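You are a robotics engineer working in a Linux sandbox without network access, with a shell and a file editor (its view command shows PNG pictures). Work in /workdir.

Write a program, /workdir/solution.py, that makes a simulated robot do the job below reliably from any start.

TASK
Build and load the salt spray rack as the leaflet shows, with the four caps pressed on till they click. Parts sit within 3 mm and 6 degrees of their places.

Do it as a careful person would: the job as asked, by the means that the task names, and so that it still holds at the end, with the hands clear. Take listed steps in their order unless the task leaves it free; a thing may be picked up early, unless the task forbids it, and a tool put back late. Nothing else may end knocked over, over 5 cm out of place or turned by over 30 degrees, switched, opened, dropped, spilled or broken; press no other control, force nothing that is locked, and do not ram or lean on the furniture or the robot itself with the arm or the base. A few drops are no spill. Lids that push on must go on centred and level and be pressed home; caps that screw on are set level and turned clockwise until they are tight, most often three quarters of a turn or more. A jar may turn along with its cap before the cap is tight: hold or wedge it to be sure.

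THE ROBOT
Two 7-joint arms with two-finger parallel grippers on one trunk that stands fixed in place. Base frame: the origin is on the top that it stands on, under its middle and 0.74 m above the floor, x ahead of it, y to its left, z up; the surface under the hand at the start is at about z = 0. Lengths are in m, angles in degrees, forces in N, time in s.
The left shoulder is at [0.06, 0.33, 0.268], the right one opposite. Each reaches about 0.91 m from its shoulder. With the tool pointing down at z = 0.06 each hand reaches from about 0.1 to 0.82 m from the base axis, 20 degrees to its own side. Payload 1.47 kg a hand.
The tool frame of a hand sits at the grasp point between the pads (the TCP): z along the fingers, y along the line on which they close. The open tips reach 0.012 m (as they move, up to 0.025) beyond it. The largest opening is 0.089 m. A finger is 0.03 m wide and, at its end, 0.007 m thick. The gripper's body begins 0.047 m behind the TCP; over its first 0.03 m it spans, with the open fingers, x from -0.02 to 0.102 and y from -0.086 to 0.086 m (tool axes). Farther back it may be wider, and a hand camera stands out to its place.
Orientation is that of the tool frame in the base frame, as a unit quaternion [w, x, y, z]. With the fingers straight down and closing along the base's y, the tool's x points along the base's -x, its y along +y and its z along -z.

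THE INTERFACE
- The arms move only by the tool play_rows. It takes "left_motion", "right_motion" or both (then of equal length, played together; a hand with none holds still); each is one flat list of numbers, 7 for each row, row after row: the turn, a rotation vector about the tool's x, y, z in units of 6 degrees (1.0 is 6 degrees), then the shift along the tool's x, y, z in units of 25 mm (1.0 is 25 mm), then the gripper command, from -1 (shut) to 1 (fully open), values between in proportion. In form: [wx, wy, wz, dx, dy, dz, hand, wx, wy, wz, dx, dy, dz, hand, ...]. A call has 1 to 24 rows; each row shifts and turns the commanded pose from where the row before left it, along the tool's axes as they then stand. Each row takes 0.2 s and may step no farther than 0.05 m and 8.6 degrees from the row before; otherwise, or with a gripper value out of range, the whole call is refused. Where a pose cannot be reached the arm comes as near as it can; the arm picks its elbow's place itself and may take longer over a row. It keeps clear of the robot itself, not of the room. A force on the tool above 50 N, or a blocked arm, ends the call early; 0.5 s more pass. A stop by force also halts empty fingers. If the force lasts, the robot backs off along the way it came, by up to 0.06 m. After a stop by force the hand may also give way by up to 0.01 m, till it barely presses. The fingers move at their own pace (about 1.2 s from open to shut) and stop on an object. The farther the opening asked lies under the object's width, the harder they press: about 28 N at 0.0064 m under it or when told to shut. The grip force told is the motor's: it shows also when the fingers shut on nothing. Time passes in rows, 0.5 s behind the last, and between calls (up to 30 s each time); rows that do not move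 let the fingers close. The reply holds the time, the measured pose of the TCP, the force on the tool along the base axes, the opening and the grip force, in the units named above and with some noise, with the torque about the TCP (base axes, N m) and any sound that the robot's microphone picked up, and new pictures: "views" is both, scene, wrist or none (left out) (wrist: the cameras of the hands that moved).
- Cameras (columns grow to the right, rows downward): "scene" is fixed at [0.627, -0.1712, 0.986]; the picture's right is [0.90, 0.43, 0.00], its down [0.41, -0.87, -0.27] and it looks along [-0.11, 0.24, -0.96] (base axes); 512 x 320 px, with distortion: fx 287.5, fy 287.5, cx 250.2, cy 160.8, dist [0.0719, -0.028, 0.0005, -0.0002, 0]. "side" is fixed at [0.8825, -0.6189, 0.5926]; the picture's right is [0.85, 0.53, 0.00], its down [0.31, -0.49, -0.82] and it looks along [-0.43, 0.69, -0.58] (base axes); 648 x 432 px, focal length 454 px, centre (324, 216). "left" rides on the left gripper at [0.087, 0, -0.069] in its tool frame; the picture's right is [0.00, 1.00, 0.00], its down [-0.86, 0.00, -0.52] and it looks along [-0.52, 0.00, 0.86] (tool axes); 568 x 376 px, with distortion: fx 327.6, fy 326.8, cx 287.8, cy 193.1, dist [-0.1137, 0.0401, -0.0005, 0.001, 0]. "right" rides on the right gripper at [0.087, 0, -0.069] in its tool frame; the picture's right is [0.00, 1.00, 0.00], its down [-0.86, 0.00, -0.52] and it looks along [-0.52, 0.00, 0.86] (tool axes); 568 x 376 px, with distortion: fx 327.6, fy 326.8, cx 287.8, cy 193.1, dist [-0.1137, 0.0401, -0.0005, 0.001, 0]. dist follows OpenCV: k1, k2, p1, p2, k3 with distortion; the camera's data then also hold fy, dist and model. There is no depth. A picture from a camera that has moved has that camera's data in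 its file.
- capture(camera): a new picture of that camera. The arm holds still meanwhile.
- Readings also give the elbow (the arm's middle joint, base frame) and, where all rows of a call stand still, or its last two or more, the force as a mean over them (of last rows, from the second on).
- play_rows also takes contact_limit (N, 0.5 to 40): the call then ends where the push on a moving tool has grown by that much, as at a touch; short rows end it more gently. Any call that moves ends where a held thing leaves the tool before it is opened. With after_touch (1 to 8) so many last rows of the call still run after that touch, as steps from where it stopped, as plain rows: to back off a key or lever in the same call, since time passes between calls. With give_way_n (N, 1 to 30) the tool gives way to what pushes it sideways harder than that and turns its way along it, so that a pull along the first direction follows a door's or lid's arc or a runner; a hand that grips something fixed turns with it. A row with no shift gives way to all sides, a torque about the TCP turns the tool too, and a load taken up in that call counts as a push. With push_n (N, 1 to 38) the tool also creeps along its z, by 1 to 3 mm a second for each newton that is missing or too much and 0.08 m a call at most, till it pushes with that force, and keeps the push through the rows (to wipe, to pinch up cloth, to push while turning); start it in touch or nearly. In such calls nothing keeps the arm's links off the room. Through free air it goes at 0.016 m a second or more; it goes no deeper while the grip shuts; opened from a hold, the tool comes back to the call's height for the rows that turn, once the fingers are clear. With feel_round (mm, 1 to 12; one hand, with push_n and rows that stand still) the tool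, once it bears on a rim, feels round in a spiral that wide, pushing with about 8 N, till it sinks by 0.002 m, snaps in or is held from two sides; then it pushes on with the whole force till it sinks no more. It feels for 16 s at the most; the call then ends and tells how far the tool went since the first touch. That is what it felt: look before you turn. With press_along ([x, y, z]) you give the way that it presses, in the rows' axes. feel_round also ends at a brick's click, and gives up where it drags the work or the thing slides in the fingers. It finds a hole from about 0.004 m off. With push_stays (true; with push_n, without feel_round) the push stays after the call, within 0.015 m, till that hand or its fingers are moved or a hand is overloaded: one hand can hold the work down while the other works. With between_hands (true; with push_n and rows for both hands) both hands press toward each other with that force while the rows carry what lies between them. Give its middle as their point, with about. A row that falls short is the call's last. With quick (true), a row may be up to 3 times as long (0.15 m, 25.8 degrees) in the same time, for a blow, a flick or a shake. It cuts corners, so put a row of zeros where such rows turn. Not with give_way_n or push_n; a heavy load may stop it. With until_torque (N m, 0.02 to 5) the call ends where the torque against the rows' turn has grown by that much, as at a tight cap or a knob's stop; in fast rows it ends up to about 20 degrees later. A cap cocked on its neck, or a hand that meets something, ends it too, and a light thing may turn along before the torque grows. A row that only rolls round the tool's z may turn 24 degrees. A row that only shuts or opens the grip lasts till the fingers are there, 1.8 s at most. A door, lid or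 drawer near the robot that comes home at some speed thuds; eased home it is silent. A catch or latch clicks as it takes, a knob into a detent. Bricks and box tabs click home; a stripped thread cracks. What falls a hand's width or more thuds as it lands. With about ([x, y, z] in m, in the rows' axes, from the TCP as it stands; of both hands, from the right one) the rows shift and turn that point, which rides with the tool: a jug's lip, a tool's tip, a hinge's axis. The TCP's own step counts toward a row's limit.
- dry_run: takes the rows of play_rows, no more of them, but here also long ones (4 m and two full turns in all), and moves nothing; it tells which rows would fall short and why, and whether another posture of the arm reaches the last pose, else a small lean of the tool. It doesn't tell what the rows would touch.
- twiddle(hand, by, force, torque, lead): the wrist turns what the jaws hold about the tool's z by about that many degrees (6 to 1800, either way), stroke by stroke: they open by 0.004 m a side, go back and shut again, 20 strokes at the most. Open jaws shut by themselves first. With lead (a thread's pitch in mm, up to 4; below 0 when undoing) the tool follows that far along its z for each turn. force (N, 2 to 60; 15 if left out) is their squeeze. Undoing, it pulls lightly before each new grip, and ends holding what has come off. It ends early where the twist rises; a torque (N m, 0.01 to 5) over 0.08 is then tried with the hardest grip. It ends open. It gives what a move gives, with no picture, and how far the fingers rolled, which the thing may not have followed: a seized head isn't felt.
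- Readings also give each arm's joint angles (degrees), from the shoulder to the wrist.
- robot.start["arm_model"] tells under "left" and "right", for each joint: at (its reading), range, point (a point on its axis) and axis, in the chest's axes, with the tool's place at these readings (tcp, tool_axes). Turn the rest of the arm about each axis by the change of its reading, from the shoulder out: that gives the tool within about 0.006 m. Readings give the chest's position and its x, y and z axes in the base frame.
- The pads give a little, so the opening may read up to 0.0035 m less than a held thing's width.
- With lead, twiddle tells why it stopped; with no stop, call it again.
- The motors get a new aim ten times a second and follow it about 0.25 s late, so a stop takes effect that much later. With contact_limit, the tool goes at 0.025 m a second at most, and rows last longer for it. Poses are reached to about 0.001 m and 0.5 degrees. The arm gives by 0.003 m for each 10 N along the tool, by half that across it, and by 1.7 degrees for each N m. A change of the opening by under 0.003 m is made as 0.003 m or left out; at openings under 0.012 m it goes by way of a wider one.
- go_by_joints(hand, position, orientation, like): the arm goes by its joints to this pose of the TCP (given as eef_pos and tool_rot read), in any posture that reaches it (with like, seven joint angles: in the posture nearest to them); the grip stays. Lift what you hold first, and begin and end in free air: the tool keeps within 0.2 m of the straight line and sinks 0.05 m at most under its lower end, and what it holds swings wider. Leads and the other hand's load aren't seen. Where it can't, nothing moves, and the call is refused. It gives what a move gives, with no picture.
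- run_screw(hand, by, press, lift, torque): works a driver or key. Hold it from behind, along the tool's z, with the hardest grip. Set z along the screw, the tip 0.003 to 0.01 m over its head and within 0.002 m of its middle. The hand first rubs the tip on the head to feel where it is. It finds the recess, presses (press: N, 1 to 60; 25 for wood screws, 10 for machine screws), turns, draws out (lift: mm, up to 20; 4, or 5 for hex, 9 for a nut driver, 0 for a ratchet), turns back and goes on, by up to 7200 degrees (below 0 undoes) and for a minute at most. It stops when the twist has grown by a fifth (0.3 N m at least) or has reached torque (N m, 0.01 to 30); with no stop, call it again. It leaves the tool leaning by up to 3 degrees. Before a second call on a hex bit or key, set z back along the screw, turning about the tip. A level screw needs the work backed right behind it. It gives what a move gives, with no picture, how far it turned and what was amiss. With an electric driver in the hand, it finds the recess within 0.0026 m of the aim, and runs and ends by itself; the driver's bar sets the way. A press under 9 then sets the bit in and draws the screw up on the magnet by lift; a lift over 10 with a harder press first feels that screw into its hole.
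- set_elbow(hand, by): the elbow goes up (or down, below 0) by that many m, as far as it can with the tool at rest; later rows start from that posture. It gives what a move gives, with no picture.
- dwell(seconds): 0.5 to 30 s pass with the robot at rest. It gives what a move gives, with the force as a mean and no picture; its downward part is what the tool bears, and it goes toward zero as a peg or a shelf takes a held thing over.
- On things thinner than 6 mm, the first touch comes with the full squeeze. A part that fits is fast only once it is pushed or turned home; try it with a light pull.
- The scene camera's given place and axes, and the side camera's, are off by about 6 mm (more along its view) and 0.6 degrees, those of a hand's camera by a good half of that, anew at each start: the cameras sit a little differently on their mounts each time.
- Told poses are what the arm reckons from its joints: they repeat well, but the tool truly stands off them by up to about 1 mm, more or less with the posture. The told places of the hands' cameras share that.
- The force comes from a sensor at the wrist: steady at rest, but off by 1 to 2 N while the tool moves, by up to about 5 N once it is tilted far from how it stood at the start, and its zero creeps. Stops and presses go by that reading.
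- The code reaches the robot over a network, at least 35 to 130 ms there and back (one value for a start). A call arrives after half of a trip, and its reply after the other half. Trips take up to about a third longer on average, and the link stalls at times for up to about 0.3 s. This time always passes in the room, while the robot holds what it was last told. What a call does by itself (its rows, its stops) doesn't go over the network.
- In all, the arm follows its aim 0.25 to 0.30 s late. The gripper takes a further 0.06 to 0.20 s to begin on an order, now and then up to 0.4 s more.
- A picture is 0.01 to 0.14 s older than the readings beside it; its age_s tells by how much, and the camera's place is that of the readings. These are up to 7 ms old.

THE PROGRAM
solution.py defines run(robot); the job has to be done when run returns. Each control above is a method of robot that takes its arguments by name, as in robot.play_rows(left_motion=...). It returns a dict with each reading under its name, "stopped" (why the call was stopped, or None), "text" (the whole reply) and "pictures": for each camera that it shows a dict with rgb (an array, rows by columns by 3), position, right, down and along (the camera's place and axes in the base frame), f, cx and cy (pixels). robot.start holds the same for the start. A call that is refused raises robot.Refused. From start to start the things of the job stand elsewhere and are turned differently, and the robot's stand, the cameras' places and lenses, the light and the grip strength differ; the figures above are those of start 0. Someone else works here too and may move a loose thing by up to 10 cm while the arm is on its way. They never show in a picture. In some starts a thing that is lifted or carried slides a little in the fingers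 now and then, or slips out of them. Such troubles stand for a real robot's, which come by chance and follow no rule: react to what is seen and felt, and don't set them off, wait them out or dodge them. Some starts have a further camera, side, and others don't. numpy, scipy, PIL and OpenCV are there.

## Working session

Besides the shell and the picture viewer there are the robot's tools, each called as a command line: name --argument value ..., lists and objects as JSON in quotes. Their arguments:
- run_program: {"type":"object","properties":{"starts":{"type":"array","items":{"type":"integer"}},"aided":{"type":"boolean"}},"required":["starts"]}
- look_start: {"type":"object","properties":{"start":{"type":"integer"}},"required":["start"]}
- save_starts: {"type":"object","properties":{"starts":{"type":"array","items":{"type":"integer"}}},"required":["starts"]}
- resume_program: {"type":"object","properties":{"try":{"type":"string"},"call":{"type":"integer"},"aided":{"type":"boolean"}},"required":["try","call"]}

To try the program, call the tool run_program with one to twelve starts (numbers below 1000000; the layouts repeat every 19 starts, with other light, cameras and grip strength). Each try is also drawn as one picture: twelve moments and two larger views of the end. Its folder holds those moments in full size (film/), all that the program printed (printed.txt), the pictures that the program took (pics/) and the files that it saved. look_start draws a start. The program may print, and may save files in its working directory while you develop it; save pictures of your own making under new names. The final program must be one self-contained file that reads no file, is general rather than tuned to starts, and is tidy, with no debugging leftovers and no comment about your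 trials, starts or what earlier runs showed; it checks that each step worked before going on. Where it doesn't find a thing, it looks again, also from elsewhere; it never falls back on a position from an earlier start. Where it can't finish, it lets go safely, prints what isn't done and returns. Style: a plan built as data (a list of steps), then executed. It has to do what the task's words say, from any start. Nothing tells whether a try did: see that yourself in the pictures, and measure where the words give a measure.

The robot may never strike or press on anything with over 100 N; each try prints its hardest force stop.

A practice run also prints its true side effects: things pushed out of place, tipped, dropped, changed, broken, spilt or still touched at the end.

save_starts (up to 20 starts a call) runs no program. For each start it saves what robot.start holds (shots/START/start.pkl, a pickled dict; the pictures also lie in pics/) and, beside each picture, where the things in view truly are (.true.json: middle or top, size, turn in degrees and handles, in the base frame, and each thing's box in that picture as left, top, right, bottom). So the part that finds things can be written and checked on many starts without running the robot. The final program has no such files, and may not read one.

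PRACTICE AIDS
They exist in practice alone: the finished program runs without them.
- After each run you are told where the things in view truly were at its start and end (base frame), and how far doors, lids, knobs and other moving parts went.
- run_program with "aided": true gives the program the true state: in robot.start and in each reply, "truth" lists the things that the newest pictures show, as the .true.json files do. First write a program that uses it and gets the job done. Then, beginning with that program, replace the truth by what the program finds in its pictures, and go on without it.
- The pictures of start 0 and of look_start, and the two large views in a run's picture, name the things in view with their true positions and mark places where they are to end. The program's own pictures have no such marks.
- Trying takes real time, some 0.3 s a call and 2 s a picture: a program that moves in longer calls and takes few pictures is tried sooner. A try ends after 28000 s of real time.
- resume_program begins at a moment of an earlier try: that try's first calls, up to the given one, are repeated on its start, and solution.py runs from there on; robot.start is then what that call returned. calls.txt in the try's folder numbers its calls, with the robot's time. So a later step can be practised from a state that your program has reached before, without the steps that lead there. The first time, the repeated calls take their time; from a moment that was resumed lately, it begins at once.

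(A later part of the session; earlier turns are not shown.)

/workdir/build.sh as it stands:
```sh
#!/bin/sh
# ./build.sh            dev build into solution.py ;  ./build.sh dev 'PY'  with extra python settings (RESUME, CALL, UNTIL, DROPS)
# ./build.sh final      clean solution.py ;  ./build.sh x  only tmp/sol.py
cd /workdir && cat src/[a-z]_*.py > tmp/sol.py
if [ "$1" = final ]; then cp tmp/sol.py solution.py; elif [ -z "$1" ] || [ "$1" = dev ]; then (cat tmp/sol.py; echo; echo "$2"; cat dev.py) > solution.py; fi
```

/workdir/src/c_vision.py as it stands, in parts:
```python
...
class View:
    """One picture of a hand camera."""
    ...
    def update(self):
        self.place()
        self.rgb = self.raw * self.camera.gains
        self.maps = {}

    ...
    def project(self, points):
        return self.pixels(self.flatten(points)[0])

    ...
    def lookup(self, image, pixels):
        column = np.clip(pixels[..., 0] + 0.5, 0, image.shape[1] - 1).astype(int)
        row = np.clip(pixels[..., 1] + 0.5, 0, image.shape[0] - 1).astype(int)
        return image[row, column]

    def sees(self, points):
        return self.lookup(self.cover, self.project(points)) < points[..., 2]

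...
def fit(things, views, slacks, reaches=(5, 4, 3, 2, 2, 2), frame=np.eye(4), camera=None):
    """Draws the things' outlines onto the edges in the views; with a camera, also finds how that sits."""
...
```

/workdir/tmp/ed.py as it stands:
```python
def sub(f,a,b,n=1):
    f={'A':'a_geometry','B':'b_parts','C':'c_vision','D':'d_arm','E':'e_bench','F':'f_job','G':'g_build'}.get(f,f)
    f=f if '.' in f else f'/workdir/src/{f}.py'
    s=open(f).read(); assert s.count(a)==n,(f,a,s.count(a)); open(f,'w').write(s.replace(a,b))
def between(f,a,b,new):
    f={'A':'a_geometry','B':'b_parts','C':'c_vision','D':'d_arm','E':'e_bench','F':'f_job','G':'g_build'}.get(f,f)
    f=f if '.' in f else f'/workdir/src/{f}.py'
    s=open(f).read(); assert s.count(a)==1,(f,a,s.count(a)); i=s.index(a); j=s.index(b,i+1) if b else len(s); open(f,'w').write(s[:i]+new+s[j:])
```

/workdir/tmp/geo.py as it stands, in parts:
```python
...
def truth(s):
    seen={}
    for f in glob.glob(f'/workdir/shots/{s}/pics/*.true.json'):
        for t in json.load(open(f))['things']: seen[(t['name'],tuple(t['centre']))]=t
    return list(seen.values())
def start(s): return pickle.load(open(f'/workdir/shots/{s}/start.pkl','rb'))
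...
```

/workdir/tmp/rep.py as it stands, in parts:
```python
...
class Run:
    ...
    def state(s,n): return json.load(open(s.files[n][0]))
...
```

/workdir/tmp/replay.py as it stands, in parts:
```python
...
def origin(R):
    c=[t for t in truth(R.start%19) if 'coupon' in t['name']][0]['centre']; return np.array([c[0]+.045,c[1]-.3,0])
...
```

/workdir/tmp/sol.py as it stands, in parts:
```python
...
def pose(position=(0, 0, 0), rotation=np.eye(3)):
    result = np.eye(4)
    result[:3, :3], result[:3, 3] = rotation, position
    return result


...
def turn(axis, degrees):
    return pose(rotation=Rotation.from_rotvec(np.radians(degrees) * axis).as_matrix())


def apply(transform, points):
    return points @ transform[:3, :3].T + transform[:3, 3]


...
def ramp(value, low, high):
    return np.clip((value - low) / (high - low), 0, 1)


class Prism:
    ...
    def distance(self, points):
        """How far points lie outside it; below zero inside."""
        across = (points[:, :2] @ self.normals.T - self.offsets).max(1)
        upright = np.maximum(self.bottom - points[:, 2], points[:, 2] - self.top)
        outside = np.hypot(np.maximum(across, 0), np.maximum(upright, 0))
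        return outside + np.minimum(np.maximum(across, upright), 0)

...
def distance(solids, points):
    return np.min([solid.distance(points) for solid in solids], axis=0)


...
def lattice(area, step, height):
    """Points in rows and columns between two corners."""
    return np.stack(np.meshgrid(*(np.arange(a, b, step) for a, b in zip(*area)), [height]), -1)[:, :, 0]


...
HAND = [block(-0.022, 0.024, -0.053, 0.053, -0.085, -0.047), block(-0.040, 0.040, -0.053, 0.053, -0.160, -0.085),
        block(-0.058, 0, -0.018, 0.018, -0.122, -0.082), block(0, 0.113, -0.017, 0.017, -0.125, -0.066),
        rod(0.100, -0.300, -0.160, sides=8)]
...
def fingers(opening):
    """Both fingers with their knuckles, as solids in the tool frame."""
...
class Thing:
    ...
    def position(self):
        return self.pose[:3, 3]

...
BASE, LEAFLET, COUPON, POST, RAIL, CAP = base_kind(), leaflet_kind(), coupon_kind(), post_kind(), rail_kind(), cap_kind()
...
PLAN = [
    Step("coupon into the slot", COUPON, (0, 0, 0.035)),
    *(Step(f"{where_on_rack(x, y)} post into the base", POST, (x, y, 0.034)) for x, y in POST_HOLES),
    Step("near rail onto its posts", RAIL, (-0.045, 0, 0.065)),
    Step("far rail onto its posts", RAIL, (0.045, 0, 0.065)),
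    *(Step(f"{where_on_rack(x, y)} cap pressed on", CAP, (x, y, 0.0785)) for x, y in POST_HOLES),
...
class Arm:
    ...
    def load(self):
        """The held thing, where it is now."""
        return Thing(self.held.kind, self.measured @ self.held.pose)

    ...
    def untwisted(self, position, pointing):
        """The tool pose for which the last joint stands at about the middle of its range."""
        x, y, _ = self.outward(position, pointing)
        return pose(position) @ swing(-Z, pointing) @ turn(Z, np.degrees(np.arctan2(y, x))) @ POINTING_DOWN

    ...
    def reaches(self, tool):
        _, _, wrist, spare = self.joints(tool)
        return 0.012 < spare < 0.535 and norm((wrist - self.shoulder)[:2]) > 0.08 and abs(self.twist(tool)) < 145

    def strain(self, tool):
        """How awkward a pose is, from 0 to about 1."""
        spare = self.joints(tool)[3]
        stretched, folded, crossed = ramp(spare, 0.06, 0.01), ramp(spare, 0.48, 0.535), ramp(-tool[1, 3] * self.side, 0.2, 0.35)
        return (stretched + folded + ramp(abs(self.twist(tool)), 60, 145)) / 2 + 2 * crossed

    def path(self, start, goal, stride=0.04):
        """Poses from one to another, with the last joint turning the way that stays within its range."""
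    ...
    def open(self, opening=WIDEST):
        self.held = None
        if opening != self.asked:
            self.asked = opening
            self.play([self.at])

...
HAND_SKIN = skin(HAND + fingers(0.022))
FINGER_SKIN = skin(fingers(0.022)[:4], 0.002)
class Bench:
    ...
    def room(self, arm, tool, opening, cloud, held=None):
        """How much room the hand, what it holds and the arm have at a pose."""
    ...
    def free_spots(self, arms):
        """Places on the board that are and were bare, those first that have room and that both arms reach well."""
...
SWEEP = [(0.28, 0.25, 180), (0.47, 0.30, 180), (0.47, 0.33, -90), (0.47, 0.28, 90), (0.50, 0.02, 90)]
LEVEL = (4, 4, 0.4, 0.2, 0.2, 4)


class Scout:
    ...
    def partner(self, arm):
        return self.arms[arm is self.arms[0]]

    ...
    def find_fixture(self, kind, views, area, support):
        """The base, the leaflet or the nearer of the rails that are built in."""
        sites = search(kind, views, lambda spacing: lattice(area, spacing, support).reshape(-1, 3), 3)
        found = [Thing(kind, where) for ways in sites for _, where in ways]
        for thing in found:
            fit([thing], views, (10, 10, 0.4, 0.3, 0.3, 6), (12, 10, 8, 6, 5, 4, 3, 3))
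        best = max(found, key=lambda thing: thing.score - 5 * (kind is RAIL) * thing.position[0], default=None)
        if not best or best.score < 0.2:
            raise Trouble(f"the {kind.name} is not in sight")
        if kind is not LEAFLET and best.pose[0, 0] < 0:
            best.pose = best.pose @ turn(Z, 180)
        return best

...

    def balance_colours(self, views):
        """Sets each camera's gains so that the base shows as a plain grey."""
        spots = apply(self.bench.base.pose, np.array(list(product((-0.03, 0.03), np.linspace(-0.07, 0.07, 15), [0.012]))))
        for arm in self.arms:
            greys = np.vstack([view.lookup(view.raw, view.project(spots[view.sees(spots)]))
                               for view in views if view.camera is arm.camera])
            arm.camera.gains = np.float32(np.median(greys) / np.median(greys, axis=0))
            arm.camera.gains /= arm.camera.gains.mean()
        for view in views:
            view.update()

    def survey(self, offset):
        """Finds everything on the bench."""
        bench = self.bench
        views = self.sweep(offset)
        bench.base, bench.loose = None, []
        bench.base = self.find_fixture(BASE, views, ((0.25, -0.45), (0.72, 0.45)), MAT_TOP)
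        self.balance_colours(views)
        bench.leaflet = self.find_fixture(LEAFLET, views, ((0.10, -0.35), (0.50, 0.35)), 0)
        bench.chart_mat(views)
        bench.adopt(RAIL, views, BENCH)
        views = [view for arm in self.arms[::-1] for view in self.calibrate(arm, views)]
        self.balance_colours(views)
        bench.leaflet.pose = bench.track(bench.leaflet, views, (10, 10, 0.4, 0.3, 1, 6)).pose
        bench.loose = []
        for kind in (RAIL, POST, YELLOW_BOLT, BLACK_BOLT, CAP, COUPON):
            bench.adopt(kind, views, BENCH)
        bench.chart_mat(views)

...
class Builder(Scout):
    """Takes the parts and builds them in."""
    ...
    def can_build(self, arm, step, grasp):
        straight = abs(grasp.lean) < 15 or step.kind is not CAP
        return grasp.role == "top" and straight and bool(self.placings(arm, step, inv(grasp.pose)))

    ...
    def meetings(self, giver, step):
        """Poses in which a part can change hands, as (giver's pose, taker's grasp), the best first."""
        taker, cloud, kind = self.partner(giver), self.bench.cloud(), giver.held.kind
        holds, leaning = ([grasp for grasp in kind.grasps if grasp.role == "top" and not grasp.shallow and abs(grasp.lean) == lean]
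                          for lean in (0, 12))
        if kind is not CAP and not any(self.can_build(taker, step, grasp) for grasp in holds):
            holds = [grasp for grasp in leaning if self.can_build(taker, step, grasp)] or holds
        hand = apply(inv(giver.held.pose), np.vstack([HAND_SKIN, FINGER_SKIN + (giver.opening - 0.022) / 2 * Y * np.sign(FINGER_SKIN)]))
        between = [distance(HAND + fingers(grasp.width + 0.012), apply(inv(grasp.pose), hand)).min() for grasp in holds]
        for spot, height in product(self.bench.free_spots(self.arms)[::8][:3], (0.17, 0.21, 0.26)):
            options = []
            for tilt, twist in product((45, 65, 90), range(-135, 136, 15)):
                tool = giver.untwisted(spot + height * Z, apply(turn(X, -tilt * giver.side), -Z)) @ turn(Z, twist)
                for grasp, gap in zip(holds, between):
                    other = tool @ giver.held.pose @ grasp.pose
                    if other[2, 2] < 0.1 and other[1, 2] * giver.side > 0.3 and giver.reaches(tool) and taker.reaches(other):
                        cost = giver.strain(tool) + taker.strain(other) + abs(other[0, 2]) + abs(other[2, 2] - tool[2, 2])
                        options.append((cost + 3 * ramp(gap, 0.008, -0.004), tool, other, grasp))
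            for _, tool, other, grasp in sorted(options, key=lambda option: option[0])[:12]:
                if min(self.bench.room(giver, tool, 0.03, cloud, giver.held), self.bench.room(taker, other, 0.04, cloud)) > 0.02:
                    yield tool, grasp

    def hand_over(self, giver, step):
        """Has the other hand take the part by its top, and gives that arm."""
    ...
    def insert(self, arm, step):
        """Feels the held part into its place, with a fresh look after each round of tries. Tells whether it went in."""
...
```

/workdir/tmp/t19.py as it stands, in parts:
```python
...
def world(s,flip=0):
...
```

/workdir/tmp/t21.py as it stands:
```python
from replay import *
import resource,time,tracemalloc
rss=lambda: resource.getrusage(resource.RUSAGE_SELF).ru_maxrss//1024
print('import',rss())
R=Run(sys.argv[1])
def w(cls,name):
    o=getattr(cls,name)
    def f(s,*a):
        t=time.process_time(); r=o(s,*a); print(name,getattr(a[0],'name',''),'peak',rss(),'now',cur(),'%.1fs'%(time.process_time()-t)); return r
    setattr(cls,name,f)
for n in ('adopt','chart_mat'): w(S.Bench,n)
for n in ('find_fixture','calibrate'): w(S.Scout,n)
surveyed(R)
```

View /workdir/tmp/v.png

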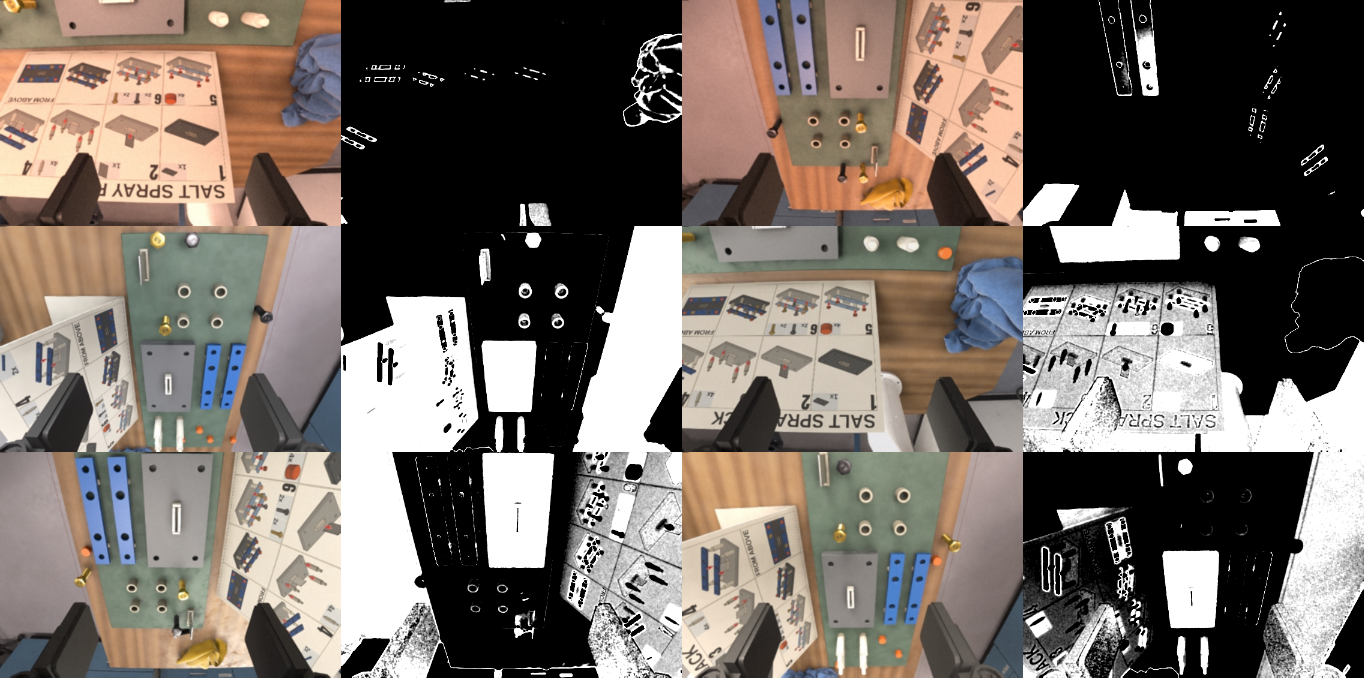

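```bash
cd /workdir && python3 - <<'E'
import sys; sys.path.insert(0,'tmp')
from ed import *
between('F','    def balance_colours(self, views):','    def survey(','''    def balance_colours(self, views):
        """Sets each camera's gains so that the base shows as a plain grey; till that is found, by the fingers."""
        def greys(view):
            if not self.bench.base:
                return view.raw[cv2.erode(np.uint8(view.bare > 0), np.ones((25, 25)), borderValue=0) > 0] / FINGER_GREY
            spots = apply(self.bench.base.pose, lattice(((-0.03, -0.07), (0.04, 0.07)), 0.02, 0.012).reshape(-1, 3))
            return view.lookup(view.raw, view.project(spots[view.sees(spots)]))

        for arm in self.arms:
            samples = np.vstack([np.zeros((0, 3))] + [greys(view) for view in views if view.camera is arm.camera])
            if len(samples):
                gains = np.float32(1 / np.median(samples, axis=0))
                arm.camera.gains = gains / gains.mean()
        for view in views:
            view.update()

''')
sub('F','''        bench.base, bench.loose = None, []
''','''        bench.base, bench.loose = None, []
        self.balance_colours(views)
''')
sub('F','''LEVEL = (4, 4, 0.4, 0.2, 0.2, 4)
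''','''LEVEL = (4, 4, 0.4, 0.2, 0.2, 4)
FINGER_GREY = (1.045, 1.0, 0.955)
''')
between('F','''        found = [Thing(kind, where) for ways in sites for _, where in ways]
''','''        if not best or best.score < 0.2:''','''        ranks = {Thing(kind, where): rank for rank, ways in enumerate(sites) for _, where in ways}
        for thing in ranks:
            fit([thing], views, (10, 10, 0.4, 0.3, 0.3, 6), (12, 10, 8, 6, 5, 4, 3, 3))
        best = max(ranks, key=lambda thing: thing.score - 0.04 * ranks[thing] - 5 * (kind is RAIL) * thing.position[0], default=None)
''')
between('G','''        holds, leaning = (''','''        for spot, height in product(''','''        holds, leaning = ([grasp for grasp in kind.grasps if grasp.role == "top" and abs(grasp.lean) == lean] for lean in (0, 12))
        if kind is not CAP and not any(self.can_build(taker, step, grasp) for grasp in holds):
            holds = [grasp for grasp in leaning if self.can_build(taker, step, grasp)] or holds
        hand = apply(inv(giver.held.pose), np.vstack([HAND_SKIN, FINGER_SKIN + (giver.opening - 0.022) / 2 * Y * np.sign(FINGER_SKIN)]))
        between = [distance(HAND + fingers(grasp.width) + fingers(grasp.width + 0.012), apply(inv(grasp.pose), hand)).min()
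                   for grasp in holds]
''')
sub('G','''                        options.append((cost + 3 * ramp(gap, 0.008, -0.004), tool, other, grasp))
''','''                        options.append((cost + 0.7 * grasp.shallow + ramp(gap, 0.008, 0) + 3 * ramp(gap, 0.002, -0.002), tool, other, grasp))
''')
E
./build.sh x; cat > tmp/t24.py <<'E'
from replay import *
for d in sorted(glob.glob('/workdir/runs/017*'))+sorted(glob.glob('/workdir/runs/010*'))+sorted(glob.glob('/workdir/runs/009*')):
    R=Run(d); st=pickle.load(open(f'/workdir/shots/{R.start%19}/start.pkl','rb'))
    class Rob: start=st
    b=S.Builder(Rob); vs=[]
    for n in sorted(R.files)[:10]:
        m=R.state(n); vs.append(S.View(load(R.files[n][1]),b.arms['left' in R.files[n][1]].camera,np.array(m['mount']),m['opening']))
    b.balance_colours(vs); g0=[a.camera.gains.copy() for a in b.arms]
    B=b.bench; B.base=b.find_fixture(S.BASE,vs,((0.25,-0.45),(0.72,0.45)),S.MAT_TOP); b.balance_colours(vs)
    L=b.find_fixture(S.LEAFLET,vs,((0.10,-0.35),(0.50,0.35)),0)
    T=[t for t in truth(R.start%19) if 'leaflet' in t['name']]
    print(d[-8:],(B.base.position-origin(R))[:2]*1e3,'%.2f'%B.base.score,(L.position-T[0]['centre'])*1e3 if T else '?','%.2f'%L.score,*[(a.camera.gains/g-1)*100 for a,g in zip(b.arms,g0)])
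E
cd tmp && OMP_NUM_THREADS=1 python3 t24.py; cat t19.py
```

```text
start100 [ 0.2 -0.2] 0.65 [21.6 -1.6 -0.2] 0.63 [ 0.3  0.  -0.3] [-0.2 -0.   0.2]
start102 [0.6 0.9] 0.51 ? 0.37 [ 1.4 -0.5 -0.9] [-0.9 -0.4  1.2]
start103 [ 1.4 -0.2] 0.57 ? 0.65 [ 0.6  0.1 -0.7] [-1.4 -0.4  1.9]
start105 [-2.8 -0.2] 0.40 [17.4 -1.  -0.6] 0.44 [-0.4 -0.3  0.8] [ 0.4 -0.5  0.1]
start107 [1.5 0.4] 0.62 [21.5 -0.5  0.3] 0.63 [-0.3  0.2  0. ] [-2.6  0.8  1.7]
start108 [1.3 0.5] 0.48 [21.2  1.5 -0.5] 0.43 [ 0.4 -0.6  0.2] [-0.6 -1.   1.6]
start109 [-2.2  0. ] 0.44 [17.6  2.6  0.2] 0.44 [-1.2 -0.2  1.4] [-1.1 -0.1  1.3]
start111 [-2.2  0.5] 0.46 [16.7  4.9 -0.6] 0.42 [-5.9  3.3  2.8] [-1.1 -0.3  1.4]
start112 [-0.6  1.2] 0.71 [20.   1.1 -0.1] 0.50 [ 2.6 -0.3 -1.5] [ 0.6  0.1 -0.7]
_start96 [-0.5 -1.2] 0.73 [18.9  0.1  0.3] 0.55 [-0.  0. -0.] [ 0.7  0.9 -1.8]
_start97 [ 0.2 -1.7] 0.54 [21.  -0.7  0.3] 0.52 [ 1.5 -0.9 -0.5] [-0.2 -0.7  0.9]
_start99 [-2.1 -0. ] 0.85 [17.8  1.2 -0.6] 0.64 [-0.7 -0.1  0.8] [-1.2 -0.4  1.6]
_start60 [-0.   3.7] 0.45 ? 0.72 [-0.9 -0.1  1. ] [ 0.7  0.1 -0.7]
_start70 [-1.2  0.6] 0.68 [18.5  0.8  0.5] 0.52 [ 0.3 -0.3 -0. ] [ 2.3 -0.5 -1.7]
_start73 [ 0.3 -1.2] 0.29 [15.9  1.3 -0.6] 0.43 [ 0.9 -0.3 -0.5] [-0.4 -0.5  0.9]
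_start78 [-6.5  0.8] 0.42 [16.5  5.3 -0.5] 0.35 [-2.8 -0.4  3.3] [-3.3  3.   0.5]
_start57 [ 1.1 -1. ] 0.82 [21. -0.  1.] 0.76 [-1.8 -0.9  2.8] [ 0.5  0.3 -0.9]
_start58 [-0.3 -1.2] 0.55 [17.7 -0.  -0.3] 0.61 [ 0.1 -0.6  0.5] [-1.6  1.   0.6]
_start59 [ 0.8 -3.7] 0.54 [21.   2.9 -0.6] 0.39 [ 0.4 -0.3 -0.1] [ 2.  -0.4 -1.7]
_start63 [-2.9  7.6] 0.62 [14.6  7.2 -1.2] 0.44 [ 1.3 -0.8 -0.5] [ 2.6  0.6 -2.8]
"""grasp choices for all layouts from truth"""
from replay import *
import time
def world(s,flip=0):
    st=pickle.load(open(f'/workdir/shots/{s}/start.pkl','rb'))
    class Rob: start=st
    b=S.Builder(Rob); B=b.bench; T=truth(s); c=[t for t in T if 'coupon' in t['name']][0]['centre']; o=np.array([c[0]+.045,c[1]-.3,0])
    B.base=S.Thing(S.BASE,S.pose(o+(0,0,.022))); B.mat=S.Thing(S.MAT,S.pose(o+(.055,0,0)))
    for t in T:
        n=t['name']; P=S.pose(t['centre']); tilt=t.get('tilt',0) or 0
        if 'leaflet' in n: B.leaflet=S.Thing(S.LEAFLET,P@S.turn(S.Z,t['yaw']-90)@S.turn(S.Y,-29.5)); continue
        k=[k for w,k in (('coupon',S.COUPON),('cap',S.CAP),('post',S.POST),('rail',S.RAIL),('yellow',S.YELLOW_BOLT),('black',S.BLACK_BOLT)) if w in n]
        if not k: continue
        k=k[0]
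        if k is S.CAP: P=S.shift(z=-.0005*(tilt<45 or tilt>135))@P@S.turn(S.Z,t['yaw']-90+180*flip)@S.turn(S.Y,tilt)
        elif 'bolt' in n and tilt>45 and tilt<135: P=P@S.turn(S.Z,t['yaw']+180*flip)@S.turn(S.Y,85)@S.turn(S.Z,30)
        elif 'bolt' in n: P=P@S.turn(S.Z,t['yaw'])@S.turn(S.X,tilt)
        B.loose.append(S.Thing(k,P))
    return b
if __name__=='__main__':
  for s in map(int,sys.argv[1:]):
    for flip in (0,1):
        b=world(s,flip); B=b.bench; out=[]; t0=time.time(); odd=False
        for step in S.PLAN:
            th=min([t for t in B.loose if t.kind is step.kind],key=lambda t:b.cost_of_taking(step,t)); c=b.choose_grasp(step,th)
            if not c: out.append(f"{step.kind.name}NONE"); 
            elif c[0]>1.6 or c[2].lean or c[2].shallow: out.append(f"{step.kind.name[:3]}{(th.position*1e3).round().astype(int)}t{S.angle(th.axis,S.Z):.0f} {c[0]:.1f}{c[1].name[0]} {c[2].role}/{c[2].lean}{'s'*c[2].shallow}{'n'*(c[3]-c[2].width<.01)}{'' if b.can_build(c[1],step,c[2]) else '!'};")
            odd|=45<S.angle(th.axis,S.Z)<135
            if c: b.active=c[1]
            B.loose.remove(th); B.built[step]=S.Thing(step.kind,B.seat(step))
        print(s,flip,*out,'%.0fs'%(time.time()-t0),flush=True)
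        if not odd: break
```

```bash
cd /workdir && cat > tmp/t26.py <<'E'
from t19 import *
b=world(13); B=b.bench
for kind,role,step in ((S.CAP,'foot',S.PLAN[7]),(S.BLACK_BOLT,'foot',S.PLAN[11]),(S.POST,'foot',S.PLAN[1]),(S.COUPON,'foot',S.PLAN[0]),(S.RAIL,'foot',S.PLAN[5])):
    seen=set()
    for g in kind.grasps:
        key=(round(g.pose[2,2],2),round(g.pose[2,3],4),g.lean)
        if g.role!=role or key in seen or abs(g.lean)==24 and kind is not S.CAP: continue
        seen.add(key); giver=b.arms[0]; giver.held=S.Thing(kind,S.inv(g.pose)); giver.grasp=g; giver.readings['right_opening']=g.width
        m=next(b.meetings(giver,step),None)
        if not m: print(kind.name,key,'NONE'); continue
        hand=S.apply(g.pose,np.vstack([S.HAND_SKIN,S.FINGER_SKIN+(g.width-.022)/2*S.Y*np.sign(S.FINGER_SKIN)])); t=m[1]
        print(kind.name,*key,'sh',int(g.shallow),'| taker sh',int(t.shallow),'gap %.1f'%(1e3*S.distance(S.HAND+S.fingers(t.width)+S.fingers(t.width+.012),S.apply(S.inv(t.pose),hand)).min()),end=' ; ')
    print()
E
cd tmp && OMP_NUM_THREADS=1 python3 t26.py; cd ..; OMP_NUM_THREADS=1 python3 tmp/t21.py 017_start102 | tail -1; ./build.sh
```

```text
cap 1.0 -0.0272 0 sh 0 | taker sh 1 gap 4.1 ; cap 0.98 -0.0267 -12 sh 0 | taker sh 1 gap 1.5 ; cap 0.98 -0.0267 12 sh 0 | taker sh 1 gap 1.4 ; cap 0.91 -0.0253 -24 sh 0 | taker sh 1 gap -1.0 ; cap 0.91 -0.0253 24 sh 0 | taker sh 0 gap -2.9 ; cap 0.0 -0.017 0 sh 0 | taker sh 1 gap 3.7 ; cap 0.21 -0.0204 -12 sh 0 | taker sh 0 gap 2.5 ; cap 0.21 -0.0211 -12 sh 1 | taker sh 0 gap 2.7 ; cap -0.21 -0.0131 12 sh 0 | taker sh 1 gap 0.6 ; cap -0.21 -0.0124 12 sh 1 | taker sh 1 gap 0.4 ; cap 0.41 -0.0232 -24 sh 0 | taker sh 0 gap 4.1 ; cap 0.41 -0.0244 -24 sh 1 | taker sh 0 gap 4.4 ; cap -0.41 -0.0088 24 sh 0 | taker sh 0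 gap -3.4 ; cap -0.41 -0.0076 24 sh 1 | taker sh 0 gap -3.1 ; cap -0.21 -0.0131 -12 sh 0 | taker sh 1 gap 0.3 ; cap -0.21 -0.0124 -12 sh 1 | taker sh 1 gap 0.1 ; cap 0.21 -0.0204 12 sh 0 | taker sh 0 gap 2.5 ; cap 0.21 -0.0211 12 sh 1 | taker sh 0 gap 2.4 ; cap -0.41 -0.0088 -24 sh 0 | taker sh 0 gap -10.8 ; cap -0.41 -0.0076 -24 sh 1 | taker sh 0 gap -9.4 ; cap 0.41 -0.0232 24 sh 0 | taker sh 0 gap 4.0 ; cap 0.41 -0.0244 24 sh 1 | taker sh 0 gap 4.3 ; 
black bolt 1.0 -0.0297 0 sh 0 | taker sh 0 gap 22.0 ; black bolt 0.98 -0.0294 -12 sh 0 | taker sh 0 gap 19.2 ; black bolt 0.98 -0.0294 12 sh 0 | taker sh 0 gap 19.3 ; black bolt 0.0 -0.007 0 sh 0 | taker sh 0 gap 9.0 ; black bolt 0.21 -0.0111 -12 sh 0 | taker sh 0 gap 9.4 ; black bolt 0.21 -0.0115 -12 sh 1 | taker sh 0 gap 10.3 ; black bolt -0.21 -0.0029 12 sh 0 | taker sh 0 gap 4.3 ; black bolt -0.21 -0.0025 12 sh 1 | taker sh 0 gap 4.3 ; black bolt -0.21 -0.0029 -12 sh 0 | taker sh 0 gap 3.6 ; black bolt -0.21 -0.0025 -12 sh 1 | taker sh 0 gap 4.6 ; black bolt 0.21 -0.0111 12 sh 0 | taker sh 0 gap 9.1 ; black bolt 0.21 -0.0115 12 sh 1 | taker sh 0 gap 10.1 ; 
post 0.0 -0.018 0 sh 0 | taker sh 0 gap 7.3 ; post 0.21 -0.0219 -12 sh 0 | taker sh 0 gap 9.1 ; post 0.21 -0.023 -12 sh 1 | taker sh 0 gap 8.7 ; post -0.21 -0.0141 12 sh 0 | taker sh 0 gap 3.5 ; post -0.21 -0.013 12 sh 1 | taker sh 0 gap 3.2 ; post -0.21 -0.0141 -12 sh 0 | taker sh 0 gap 2.9 ; post -0.21 -0.013 -12 sh 1 | taker sh 0 gap 2.8 ; post 0.21 -0.0219 12 sh 0 | taker sh 0 gap 9.0 ; post 0.21 -0.023 12 sh 1 | taker sh 0 gap 8.6 ; 
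coupon 0.0 -0.012 0 sh 0 | taker sh 0 gap 6.6 ; coupon 0.21 -0.0166 -12 sh 0 | taker sh 0 gap 8.0 ; coupon -0.21 -0.0074 12 sh 0 | taker sh 0 gap 4.1 ; coupon -0.21 -0.0074 -12 sh 0 | taker sh 0 gap 3.7 ; coupon 0.21 -0.0166 12 sh 0 | taker sh 0 gap 7.9 ; 
rail 0.0 0.0 0 sh 0 | taker sh 1 gap 1.4 ; rail 0.0 0.0 -12 sh 0 | taker sh 0 gap 10.9 ; rail 0.0 0.0 12 sh 0 | taker sh 0 gap -9.4 ; 
chart_mat  peak 402 now 389 0.4s
```

```bash
cd /workdir && python3 - <<'E'
import sys; sys.path.insert(0,'tmp')
from ed import *
between('G','    def meetings(self, giver, step):','    def hand_over(','''    def second_holds(self, giver, step):
        """The holds on a held part's top that leave room for the giving hand, each with its cost."""
        taker, kind = self.partner(giver), giver.held.kind
        holds, leaning = ([grasp for grasp in kind.grasps if grasp.role == "top" and abs(grasp.lean) == lean] for lean in (0, 12))
        if kind is not CAP and not any(self.can_build(taker, step, grasp) for grasp in holds):
            holds = [grasp for grasp in leaning if self.can_build(taker, step, grasp)] or holds
        tips = FINGER_SKIN + (giver.opening - 0.022) / 2 * Y * np.sign(FINGER_SKIN)
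        hand = apply(inv(giver.held.pose), np.vstack([HAND_SKIN, tips]))
        for grasp in holds:
            gap = distance(HAND + fingers(grasp.width) + fingers(grasp.width + 0.012), apply(inv(grasp.pose), hand)).min()
            if gap > 0:
                yield grasp, 0.7 * grasp.shallow + ramp(gap, 0.008, 0) + 1.5 * ramp(gap, 0.002, 0)

    def meetings(self, giver, step):
        """Poses in which a part can change hands, as (giver's pose, taker's grasp), the best first."""
        taker, cloud, holds = self.partner(giver), self.bench.cloud(), list(self.second_holds(giver, step))
        for spot, height in product(self.bench.free_spots(self.arms)[::8][:3], (0.17, 0.21, 0.26)):
            options = []
            for tilt, twist in product((45, 65, 90), range(-135, 136, 15)):
                tool = giver.untwisted(spot + height * Z, apply(turn(X, -tilt * giver.side), -Z)) @ turn(Z, twist)
                for grasp, cost in holds:
                    other = tool @ giver.held.pose @ grasp.pose
                    if other[2, 2] < 0.1 and other[1, 2] * giver.side > 0.3 and giver.reaches(tool) and taker.reaches(other):
                        cost += giver.strain(tool) + taker.strain(other) + abs(other[0, 2]) + abs(other[2, 2] - tool[2, 2])
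                        options.append((cost, tool, other, grasp))
            for _, tool, other, grasp in sorted(options, key=lambda option: option[0])[:12]:
                if min(self.bench.room(giver, tool, 0.03, cloud, giver.held), self.bench.room(taker, other, 0.04, cloud)) > 0.02:
                    yield tool, grasp

''')
E
./build.sh; cd tmp; OMP_NUM_THREADS=1 python3 t26.py | grep -o 'NONE\|gap [-0-9.]*' | tr '\n' ' '
```

```text
gap 4.1 gap 1.5 gap 1.4 NONE NONE gap 3.7 gap 2.5 gap 2.7 gap 0.6 gap 0.4 gap 4.1 gap 4.4 NONE NONE gap 0.3 gap 0.1 gap 2.5 gap 2.4 NONE NONE gap 4.0 gap 4.3 gap 22.0 gap 19.2 gap 19.3 gap 9.0 gap 9.4 gap 10.3 gap 4.3 gap 4.3 gap 3.6 gap 4.6 gap 9.1 gap 10.1 gap 7.3 gap 9.1 gap 8.7 gap 3.5 gap 3.2 gap 2.9 gap 2.8 gap 9.0 gap 8.6 gap 6.6 gap 8.0 gap 4.1 gap 3.7 gap 7.9 gap 1.4 gap 10.9 NONE 
```

run_program --starts '[116,118,119,124,128,130]'

```text
start 116: the program ran to its end; ended at 1026 s after 738 calls; force stops 0; side effects: none; picture: runs/018_start116/film.png
truly, at the start (base frame, m): steel coupon middle [0.395, 0.3, 0.045], turned 90.0 degrees; rack post middle [0.405, -0.18, 0.058], turned 90.0 degrees; rack post middle [0.405, -0.245, 0.058], turned 90.0 degrees; rack post middle [0.475, -0.18, 0.058], turned 90.0 degrees; rack post middle [0.475, -0.245, 0.058], turned 90.0 degrees; hanging rail middle [0.553, 0.0, 0.023], turned 90.0 degrees; yellow zinc specimen bolt middle [0.475, 0.18, 0.04], turned 90.0 degrees; black oxide specimen bolt middle [0.416, 0.356, 0.04], turned 81.0 degrees; hanging rail middle [0.615, 0.0, 0.023], turned 90.0 degrees; yellow zinc specimen bolt middle [0.336, 0.358, 0.01], turned 4.0 degrees; black oxide specimen bolt middle [0.453, 0.294, 0.04], turned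 17.0 degrees; post cap middle [0.666, -0.141, 0.009], turned -77.0 degrees; post cap middle [0.393, -0.304, 0.019], turned 2.0 degrees; post cap middle [0.556, -0.153, 0.019], turned 37.0 degrees; post cap middle [0.674, 0.114, 0.009], turned -149.0 degrees; salt spray rack leaflet middle [0.246, 0.008, 0.133], turned 91.0 degrees
truly, at the end (base frame, m): steel coupon middle [0.44, 0.0, 0.069], turned -90.0 degrees; rack post middle [0.395, -0.095, 0.068], turned 77.0 degrees; rack post middle [0.395, 0.095, 0.068], turned -122.0 degrees; rack post middle [0.485, -0.095, 0.068], turned 74.0 degrees; rack post middle [0.485, 0.095, 0.068], turned -163.0 degrees; hanging rail middle [0.395, 0.0, 0.099], turned 90.0 degrees; yellow zinc specimen bolt middle [0.395, 0.045, 0.084], turned -151.0 degrees; black oxide specimen bolt middle [0.396, -0.045, 0.084], turned -90.0 degrees; hanging rail middle [0.486, 0.0, 0.099], turned 90.0 degrees; yellow zinc specimen bolt middle [0.486, -0.044, 0.084], turned 153.0 degrees; black oxide specimen bolt middle [0.486, 0.045, 0.084], turned 29.0 degrees; post cap middle [0.485, -0.095, 0.113], turned -95.0 degrees; post cap middle [0.395, -0.095, 0.113], turned -115.0 degrees; post cap middle [0.395, 0.095, 0.113], turned -173.0 degrees; post cap middle [0.485, 0.095, 0.113], turned -32.0 degrees; blue t-shirt middle [0.288, -0.472, 0.044], its own corners (two of the hem, then the upper outer ends) [[0.28, -0.378, 0.003], [0.306, -0.482, 0.002], [0.159, -0.391, 0.012], [0.347, -0.403, 0.001]], the middle of its top edge [0.256, -0.582, 0.005], 12% lying open
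The rack is built and loaded.
calls 738 pics 112 t 1026.1 real 1923 ['414:the cap has moved', '430:the cap is not where it was']

start 118: the program ran to its end; ended at 3077 s after 2039 calls; force stops 0; side effects: salt bolt3 on the floor; picture: runs/018_start118/film.png
truly, at the start (base frame, m): steel coupon middle [0.395, 0.3, 0.045], turned 90.0 degrees; rack post middle [0.405, -0.18, 0.058], turned 90.0 degrees; rack post middle [0.405, -0.245, 0.058], turned 90.0 degrees; rack post middle [0.475, -0.18, 0.058], turned 90.0 degrees; rack post middle [0.475, -0.245, 0.058], turned 90.0 degrees; hanging rail middle [0.553, 0.0, 0.023], turned 90.0 degrees; yellow zinc specimen bolt middle [0.475, 0.18, 0.04], turned 90.0 degrees; black oxide specimen bolt middle [0.396, 0.215, 0.04], turned 146.0 degrees; hanging rail middle [0.615, 0.0, 0.023], turned 90.0 degrees; yellow zinc specimen bolt middle [0.3, 0.273, 0.03], turned -155.0 degrees; black oxide specimen bolt middle [0.657, 0.187, 0.03], turned 35.0 degrees; post cap middle [0.663, -0.3, 0.011], turned -99.0 degrees; post cap middle [0.541, -0.344, 0.019], turned 66.0 degrees; post cap middle [0.42, -0.336, 0.019], turned 103.0 degrees; post cap middle [0.683, -0.09, 0.009], turned 101.0 degrees; salt spray rack leaflet middle [0.244, -0.042, 0.133], turned 91.0 degrees
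truly, at the end (base frame, m): steel coupon middle [0.44, -0.001, 0.069], turned 90.0 degrees; rack post middle [0.395, -0.095, 0.068], turned 32.0 degrees; rack post middle [0.395, 0.095, 0.068], turned -176.0 degrees; rack post middle [0.485, -0.095, 0.068], turned 92.0 degrees; rack post middle [0.485, 0.095, 0.068], turned -162.0 degrees; hanging rail middle [0.396, 0.0, 0.099], turned 90.0 degrees; yellow zinc specimen bolt middle [0.486, -0.045, 0.084], turned 89.0 degrees; black oxide specimen bolt middle [0.396, -0.044, 0.084], turned 88.0 degrees; hanging rail middle [0.486, 0.0, 0.099], turned 90.0 degrees; yellow zinc specimen bolt middle [0.396, 0.046, 0.084], turned -29.0 degrees; black oxide specimen bolt middle [1.21, -0.278, -0.73], turned -108.0 degrees; post cap middle [0.485, 0.095, 0.113], turned 61.0 degrees; post cap middle [0.395, 0.095, 0.113], turned 127.0 degrees; post cap middle [0.395, -0.095, 0.113], turned 111.0 degrees; post cap middle [0.485, -0.095, 0.113], turned 99.0 degrees; blue t-shirt middle [0.288, -0.472, 0.044], its own corners (two of the hem, then the upper outer ends) [[0.28, -0.378, 0.003], [0.306, -0.482, 0.002], [0.159, -0.391, 0.012], [0.347, -0.403, 0.001]], the middle of its top edge [0.256, -0.582, 0.005], 12% lying open
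Not done (a black bolt is nowhere to be seen): black bolt into the far rail
calls 2039 pics 466 t 3077.3 real 4489 ['686:the black bolt left the fingers', '783:a black bolt is nowhere to be seen', '902:a black bolt is nowhere to be seen', '1029:a black bolt is nowhere to be seen', '1153:a black bolt is nowhere to be seen', '1281:a black bolt is nowhere to be seen', '1408:a black bolt is nowhere to be seen', '1532:a black bolt is nowhere to be seen', '1654:a black bolt is nowhere to be seen', '1776:a black bolt is nowhere to be seen', '1905:a black bolt is nowhere to be seen', '2037:a black bolt is nowhere to be seen']

start 119: the program ran to its end; ended at 1117 s after 846 calls; force stops 4, the hardest at 60 N; side effects: none; picture: runs/018_start119/film.png
truly, at the start (base frame, m): steel coupon middle [0.395, 0.2, 0.045], turned 90.0 degrees; rack post middle [0.405, -0.28, 0.058], turned 90.0 degrees; rack post middle [0.405, -0.345, 0.058], turned 90.0 degrees; rack post middle [0.475, -0.28, 0.058], turned 90.0 degrees; rack post middle [0.475, -0.345, 0.058], turned 90.0 degrees; hanging rail middle [0.553, -0.1, 0.023], turned 90.0 degrees; yellow zinc specimen bolt middle [0.438, 0.063, 0.04], turned 78.0 degrees; black oxide specimen bolt middle [0.32, 0.157, 0.01], turned 178.0 degrees; hanging rail middle [0.615, -0.1, 0.023], turned 90.0 degrees; yellow zinc specimen bolt middle [0.353, 0.279, 0.03], turned 95.0 degrees; black oxide specimen bolt middle [0.576, 0.216, 0.04], turned -69.0 degrees; post cap middle [0.541, -0.366, 0.019], turned -126.0 degrees; post cap middle [0.674, -0.156, 0.009], turned -121.0 degrees; post cap middle [0.373, -0.415, 0.019], turned -116.0 degrees; post cap middle [0.628, -0.306, 0.019], turned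 -28.0 degrees; rack base middle [0.44, -0.1, 0.029], turned 90.0 degrees
truly, at the end (base frame, m): steel coupon middle [0.44, -0.101, 0.069], turned 90.0 degrees; rack post middle [0.395, -0.195, 0.068], turned 90.0 degrees; rack post middle [0.395, -0.005, 0.068], turned -116.0 degrees; rack post middle [0.485, -0.005, 0.068], turned -150.0 degrees; rack post middle [0.485, -0.195, 0.068], turned 99.0 degrees; hanging rail middle [0.395, -0.1, 0.099], turned 90.0 degrees; yellow zinc specimen bolt middle [0.486, -0.145, 0.084], turned 91.0 degrees; black oxide specimen bolt middle [0.485, -0.054, 0.084], turned -90.0 degrees; hanging rail middle [0.485, -0.099, 0.099], turned 90.0 degrees; yellow zinc specimen bolt middle [0.396, -0.054, 0.084], turned 29.0 degrees; black oxide specimen bolt middle [0.395, -0.144, 0.084], turned 150.0 degrees; post cap middle [0.395, -0.195, 0.113], turned 142.0 degrees; post cap middle [0.485, -0.195, 0.113], turned 131.0 degrees; post cap middle [0.485, -0.005, 0.113], turned 58.0 degrees; post cap middle [0.395, -0.005, 0.113], turned 130.0 degrees; blue t-shirt middle [0.288, -0.572, 0.044], its own corners (two of the hem, then the upper outer ends) [[0.28, -0.478, 0.003], [0.306, -0.582, 0.002], [0.159, -0.491, 0.012], [0.347, -0.503, 0.001]], the middle of its top edge [0.256, -0.682, 0.005], 12% lying open
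The rack is built and loaded.
calls 846 pics 129 t 1116.7 real 2188 ['319:the cap left the fingers', '507:the fingers did not get hold of the cap', '519:the right arm was stopped on its way', '537:the fingers did not get hold of the cap', '548:the right arm was stopped on its way', '568:the hands find no place to meet']

start 124: the program ran to its end; ended at 958 s after 668 calls; force stops 0; side effects: none; picture: runs/018_start124/film.png
truly, at the start (base frame, m): steel coupon middle [0.345, 0.25, 0.045], turned 90.0 degrees; rack post middle [0.355, -0.23, 0.058], turned 90.0 degrees; rack post middle [0.355, -0.295, 0.058], turned 90.0 degrees; rack post middle [0.425, -0.23, 0.058], turned 90.0 degrees; rack post middle [0.425, -0.295, 0.058], turned 90.0 degrees; hanging rail middle [0.503, -0.05, 0.023], turned 90.0 degrees; yellow zinc specimen bolt middle [0.425, 0.13, 0.04], turned 90.0 degrees; black oxide specimen bolt middle [0.284, 0.298, 0.03], turned -142.0 degrees; hanging rail middle [0.565, -0.05, 0.023], turned 90.0 degrees; yellow zinc specimen bolt middle [0.586, 0.197, 0.04], turned 13.0 degrees; black oxide specimen bolt middle [0.365, 0.32, 0.03], turned -36.0 degrees; post cap middle [0.248, -0.306, 0.009], turned 82.0 degrees; post cap middle [0.619, -0.053, 0.009], turned 33.0 degrees; post cap middle [0.423, -0.376, 0.019], turned -152.0 degrees; post cap middle [0.517, -0.218, 0.019], turned 63.0 degrees; rack base middle [0.39, -0.05, 0.029], turned 90.0 degrees
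truly, at the end (base frame, m): steel coupon middle [0.392, -0.051, 0.069], turned 90.0 degrees; rack post middle [0.345, -0.145, 0.068], turned 17.0 degrees; rack post middle [0.346, 0.045, 0.068], turned -109.0 degrees; rack post middle [0.435, -0.146, 0.068], turned 37.0 degrees; rack post middle [0.436, 0.044, 0.068], turned 97.0 degrees; hanging rail middle [0.346, -0.05, 0.099], turned 90.0 degrees; yellow zinc specimen bolt middle [0.436, -0.096, 0.084], turned 89.0 degrees; black oxide specimen bolt middle [0.346, -0.095, 0.084], turned 150.0 degrees; hanging rail middle [0.436, -0.051, 0.099], turned 90.0 degrees; yellow zinc specimen bolt middle [0.346, -0.005, 0.084], turned -90.0 degrees; black oxide specimen bolt middle [0.437, -0.006, 0.084], turned -30.0 degrees; post cap middle [0.436, 0.044, 0.113], turned -140.0 degrees; post cap middle [0.435, -0.146, 0.113], turned 3.0 degrees; post cap middle [0.345, -0.145, 0.113], turned -152.0 degrees; post cap middle [0.346, 0.045, 0.113], turned 123.0 degrees; blue t-shirt middle [0.238, -0.522, 0.044], its own corners (two of the hem, then the upper outer ends) [[0.23, -0.428, 0.003], [0.256, -0.532, 0.002], [0.109, -0.441, 0.012], [0.297, -0.453, 0.001]], the middle of its top edge [0.206, -0.632, 0.005], 12% lying open
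The rack is built and loaded.
calls 668 pics 99 t 958.4 real 1916 []

start 128: the program ran to its end; ended at 863 s after 625 calls; force stops 0; side effects: none; picture: runs/018_start128/film.png
truly, at the start (base frame, m): steel coupon middle [0.445, 0.25, 0.045], turned 90.0 degrees; rack post middle [0.455, -0.23, 0.058], turned 90.0 degrees; rack post middle [0.455, -0.295, 0.058], turned 90.0 degrees; rack post middle [0.525, -0.23, 0.058], turned 90.0 degrees; rack post middle [0.525, -0.295, 0.058], turned 90.0 degrees; hanging rail middle [0.603, -0.05, 0.023], turned 90.0 degrees; yellow zinc specimen bolt middle [0.484, 0.107, 0.04], turned 159.0 degrees; black oxide specimen bolt middle [0.442, 0.332, 0.03], turned -167.0 degrees; hanging rail middle [0.665, -0.05, 0.023], turned 90.0 degrees; yellow zinc specimen bolt middle [0.715, -0.024, 0.03], turned 70.0 degrees; black oxide specimen bolt middle [0.431, 0.143, 0.04], turned -66.0 degrees; post cap middle [0.51, -0.363, 0.019], turned -34.0 degrees; post cap middle [0.721, -0.178, 0.009], turned -17.0 degrees; post cap middle [0.614, -0.378, 0.019], turned -130.0 degrees; post cap middle [0.633, -0.324, 0.019], turned 158.0 degrees; salt spray rack leaflet middle [0.277, -0.021, 0.133], turned 88.0 degrees
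truly, at the end (base frame, m): steel coupon middle [0.49, -0.05, 0.069], turned 90.0 degrees; rack post middle [0.445, -0.145, 0.068], turned -12.0 degrees; rack post middle [0.445, 0.045, 0.068], turned 171.0 degrees; rack post middle [0.535, 0.045, 0.068], turned -175.0 degrees; rack post middle [0.535, -0.145, 0.068], turned 3.0 degrees; hanging rail middle [0.446, -0.049, 0.099], turned 90.0 degrees; yellow zinc specimen bolt middle [0.446, -0.004, 0.084], turned -150.0 degrees; black oxide specimen bolt middle [0.536, -0.005, 0.084], turned 151.0 degrees; hanging rail middle [0.536, -0.049, 0.099], turned 90.0 degrees; yellow zinc specimen bolt middle [0.535, -0.094, 0.084], turned 33.0 degrees; black oxide specimen bolt middle [0.446, -0.094, 0.084], turned -151.0 degrees; post cap middle [0.445, -0.145, 0.113], turned -30.0 degrees; post cap middle [0.535, 0.045, 0.113], turned 60.0 degrees; post cap middle [0.445, 0.045, 0.113], turned -44.0 degrees; post cap middle [0.535, -0.145, 0.113], turned 172.0 degrees; blue t-shirt middle [0.338, -0.522, 0.044], its own corners (two of the hem, then the upper outer ends) [[0.33, -0.428, 0.003], [0.356, -0.532, 0.002], [0.209, -0.441, 0.012], [0.397, -0.453, 0.001]], the middle of its top edge [0.306, -0.632, 0.005], 12% lying open
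The rack is built and loaded.
calls 625 pics 96 t 862.6 real 1668 []

start 130: the program ran to its end; ended at 854 s after 662 calls; force stops 0; side effects: none; picture: runs/018_start130/film.png
truly, at the start (base frame, m): steel coupon middle [0.445, 0.2, 0.045], turned 90.0 degrees; rack post middle [0.455, -0.28, 0.058], turned 90.0 degrees; rack post middle [0.455, -0.345, 0.058], turned 90.0 degrees; rack post middle [0.525, -0.28, 0.058], turned 90.0 degrees; rack post middle [0.525, -0.345, 0.058], turned 90.0 degrees; hanging rail middle [0.603, -0.1, 0.023], turned 90.0 degrees; yellow zinc specimen bolt middle [0.472, 0.078, 0.04], turned 48.0 degrees; black oxide specimen bolt middle [0.485, 0.205, 0.04], turned 162.0 degrees; hanging rail middle [0.665, -0.1, 0.023], turned 90.0 degrees; yellow zinc specimen bolt middle [0.719, 0.049, 0.03], turned -157.0 degrees; black oxide specimen bolt middle [0.463, 0.277, 0.01], turned 10.0 degrees; post cap middle [0.438, -0.432, 0.019], turned 48.0 degrees; post cap middle [0.649, -0.372, 0.019], turned -100.0 degrees; post cap middle [0.587, -0.295, 0.019], turned 152.0 degrees; post cap middle [0.707, -0.011, 0.009], turned -170.0 degrees; salt spray rack leaflet middle [0.28, -0.084, 0.133], turned 90.0 degrees
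truly, at the end (base frame, m): steel coupon middle [0.49, -0.101, 0.069], turned -90.0 degrees; rack post middle [0.445, -0.195, 0.068], turned 97.0 degrees; rack post middle [0.445, -0.005, 0.068], turned -124.0 degrees; rack post middle [0.535, -0.195, 0.068], turned 96.0 degrees; rack post middle [0.535, -0.005, 0.068], turned 112.0 degrees; hanging rail middle [0.445, -0.1, 0.099], turned 90.0 degrees; yellow zinc specimen bolt middle [0.445, -0.054, 0.084], turned 30.0 degrees; black oxide specimen bolt middle [0.446, -0.145, 0.084], turned 89.0 degrees; hanging rail middle [0.536, -0.099, 0.099], turned 90.0 degrees; yellow zinc specimen bolt middle [0.535, -0.144, 0.084], turned 147.0 degrees; black oxide specimen bolt middle [0.535, -0.054, 0.084], turned -32.0 degrees; post cap middle [0.445, -0.195, 0.113], turned 64.0 degrees; post cap middle [0.535, -0.195, 0.113], turned -87.0 degrees; post cap middle [0.445, -0.005, 0.113], turned -30.0 degrees; post cap middle [0.535, -0.005, 0.113], turned -125.0 degrees; blue t-shirt middle [0.338, -0.572, 0.044], its own corners (two of the hem, then the upper outer ends) [[0.33, -0.478, 0.003], [0.356, -0.582, 0.002], [0.209, -0.491, 0.012], [0.397, -0.503, 0.001]], the middle of its top edge [0.306, -0.682, 0.005], 12% lying open
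The rack is built and loaded.
calls 662 pics 99 t 854.0 real 1714 []
```

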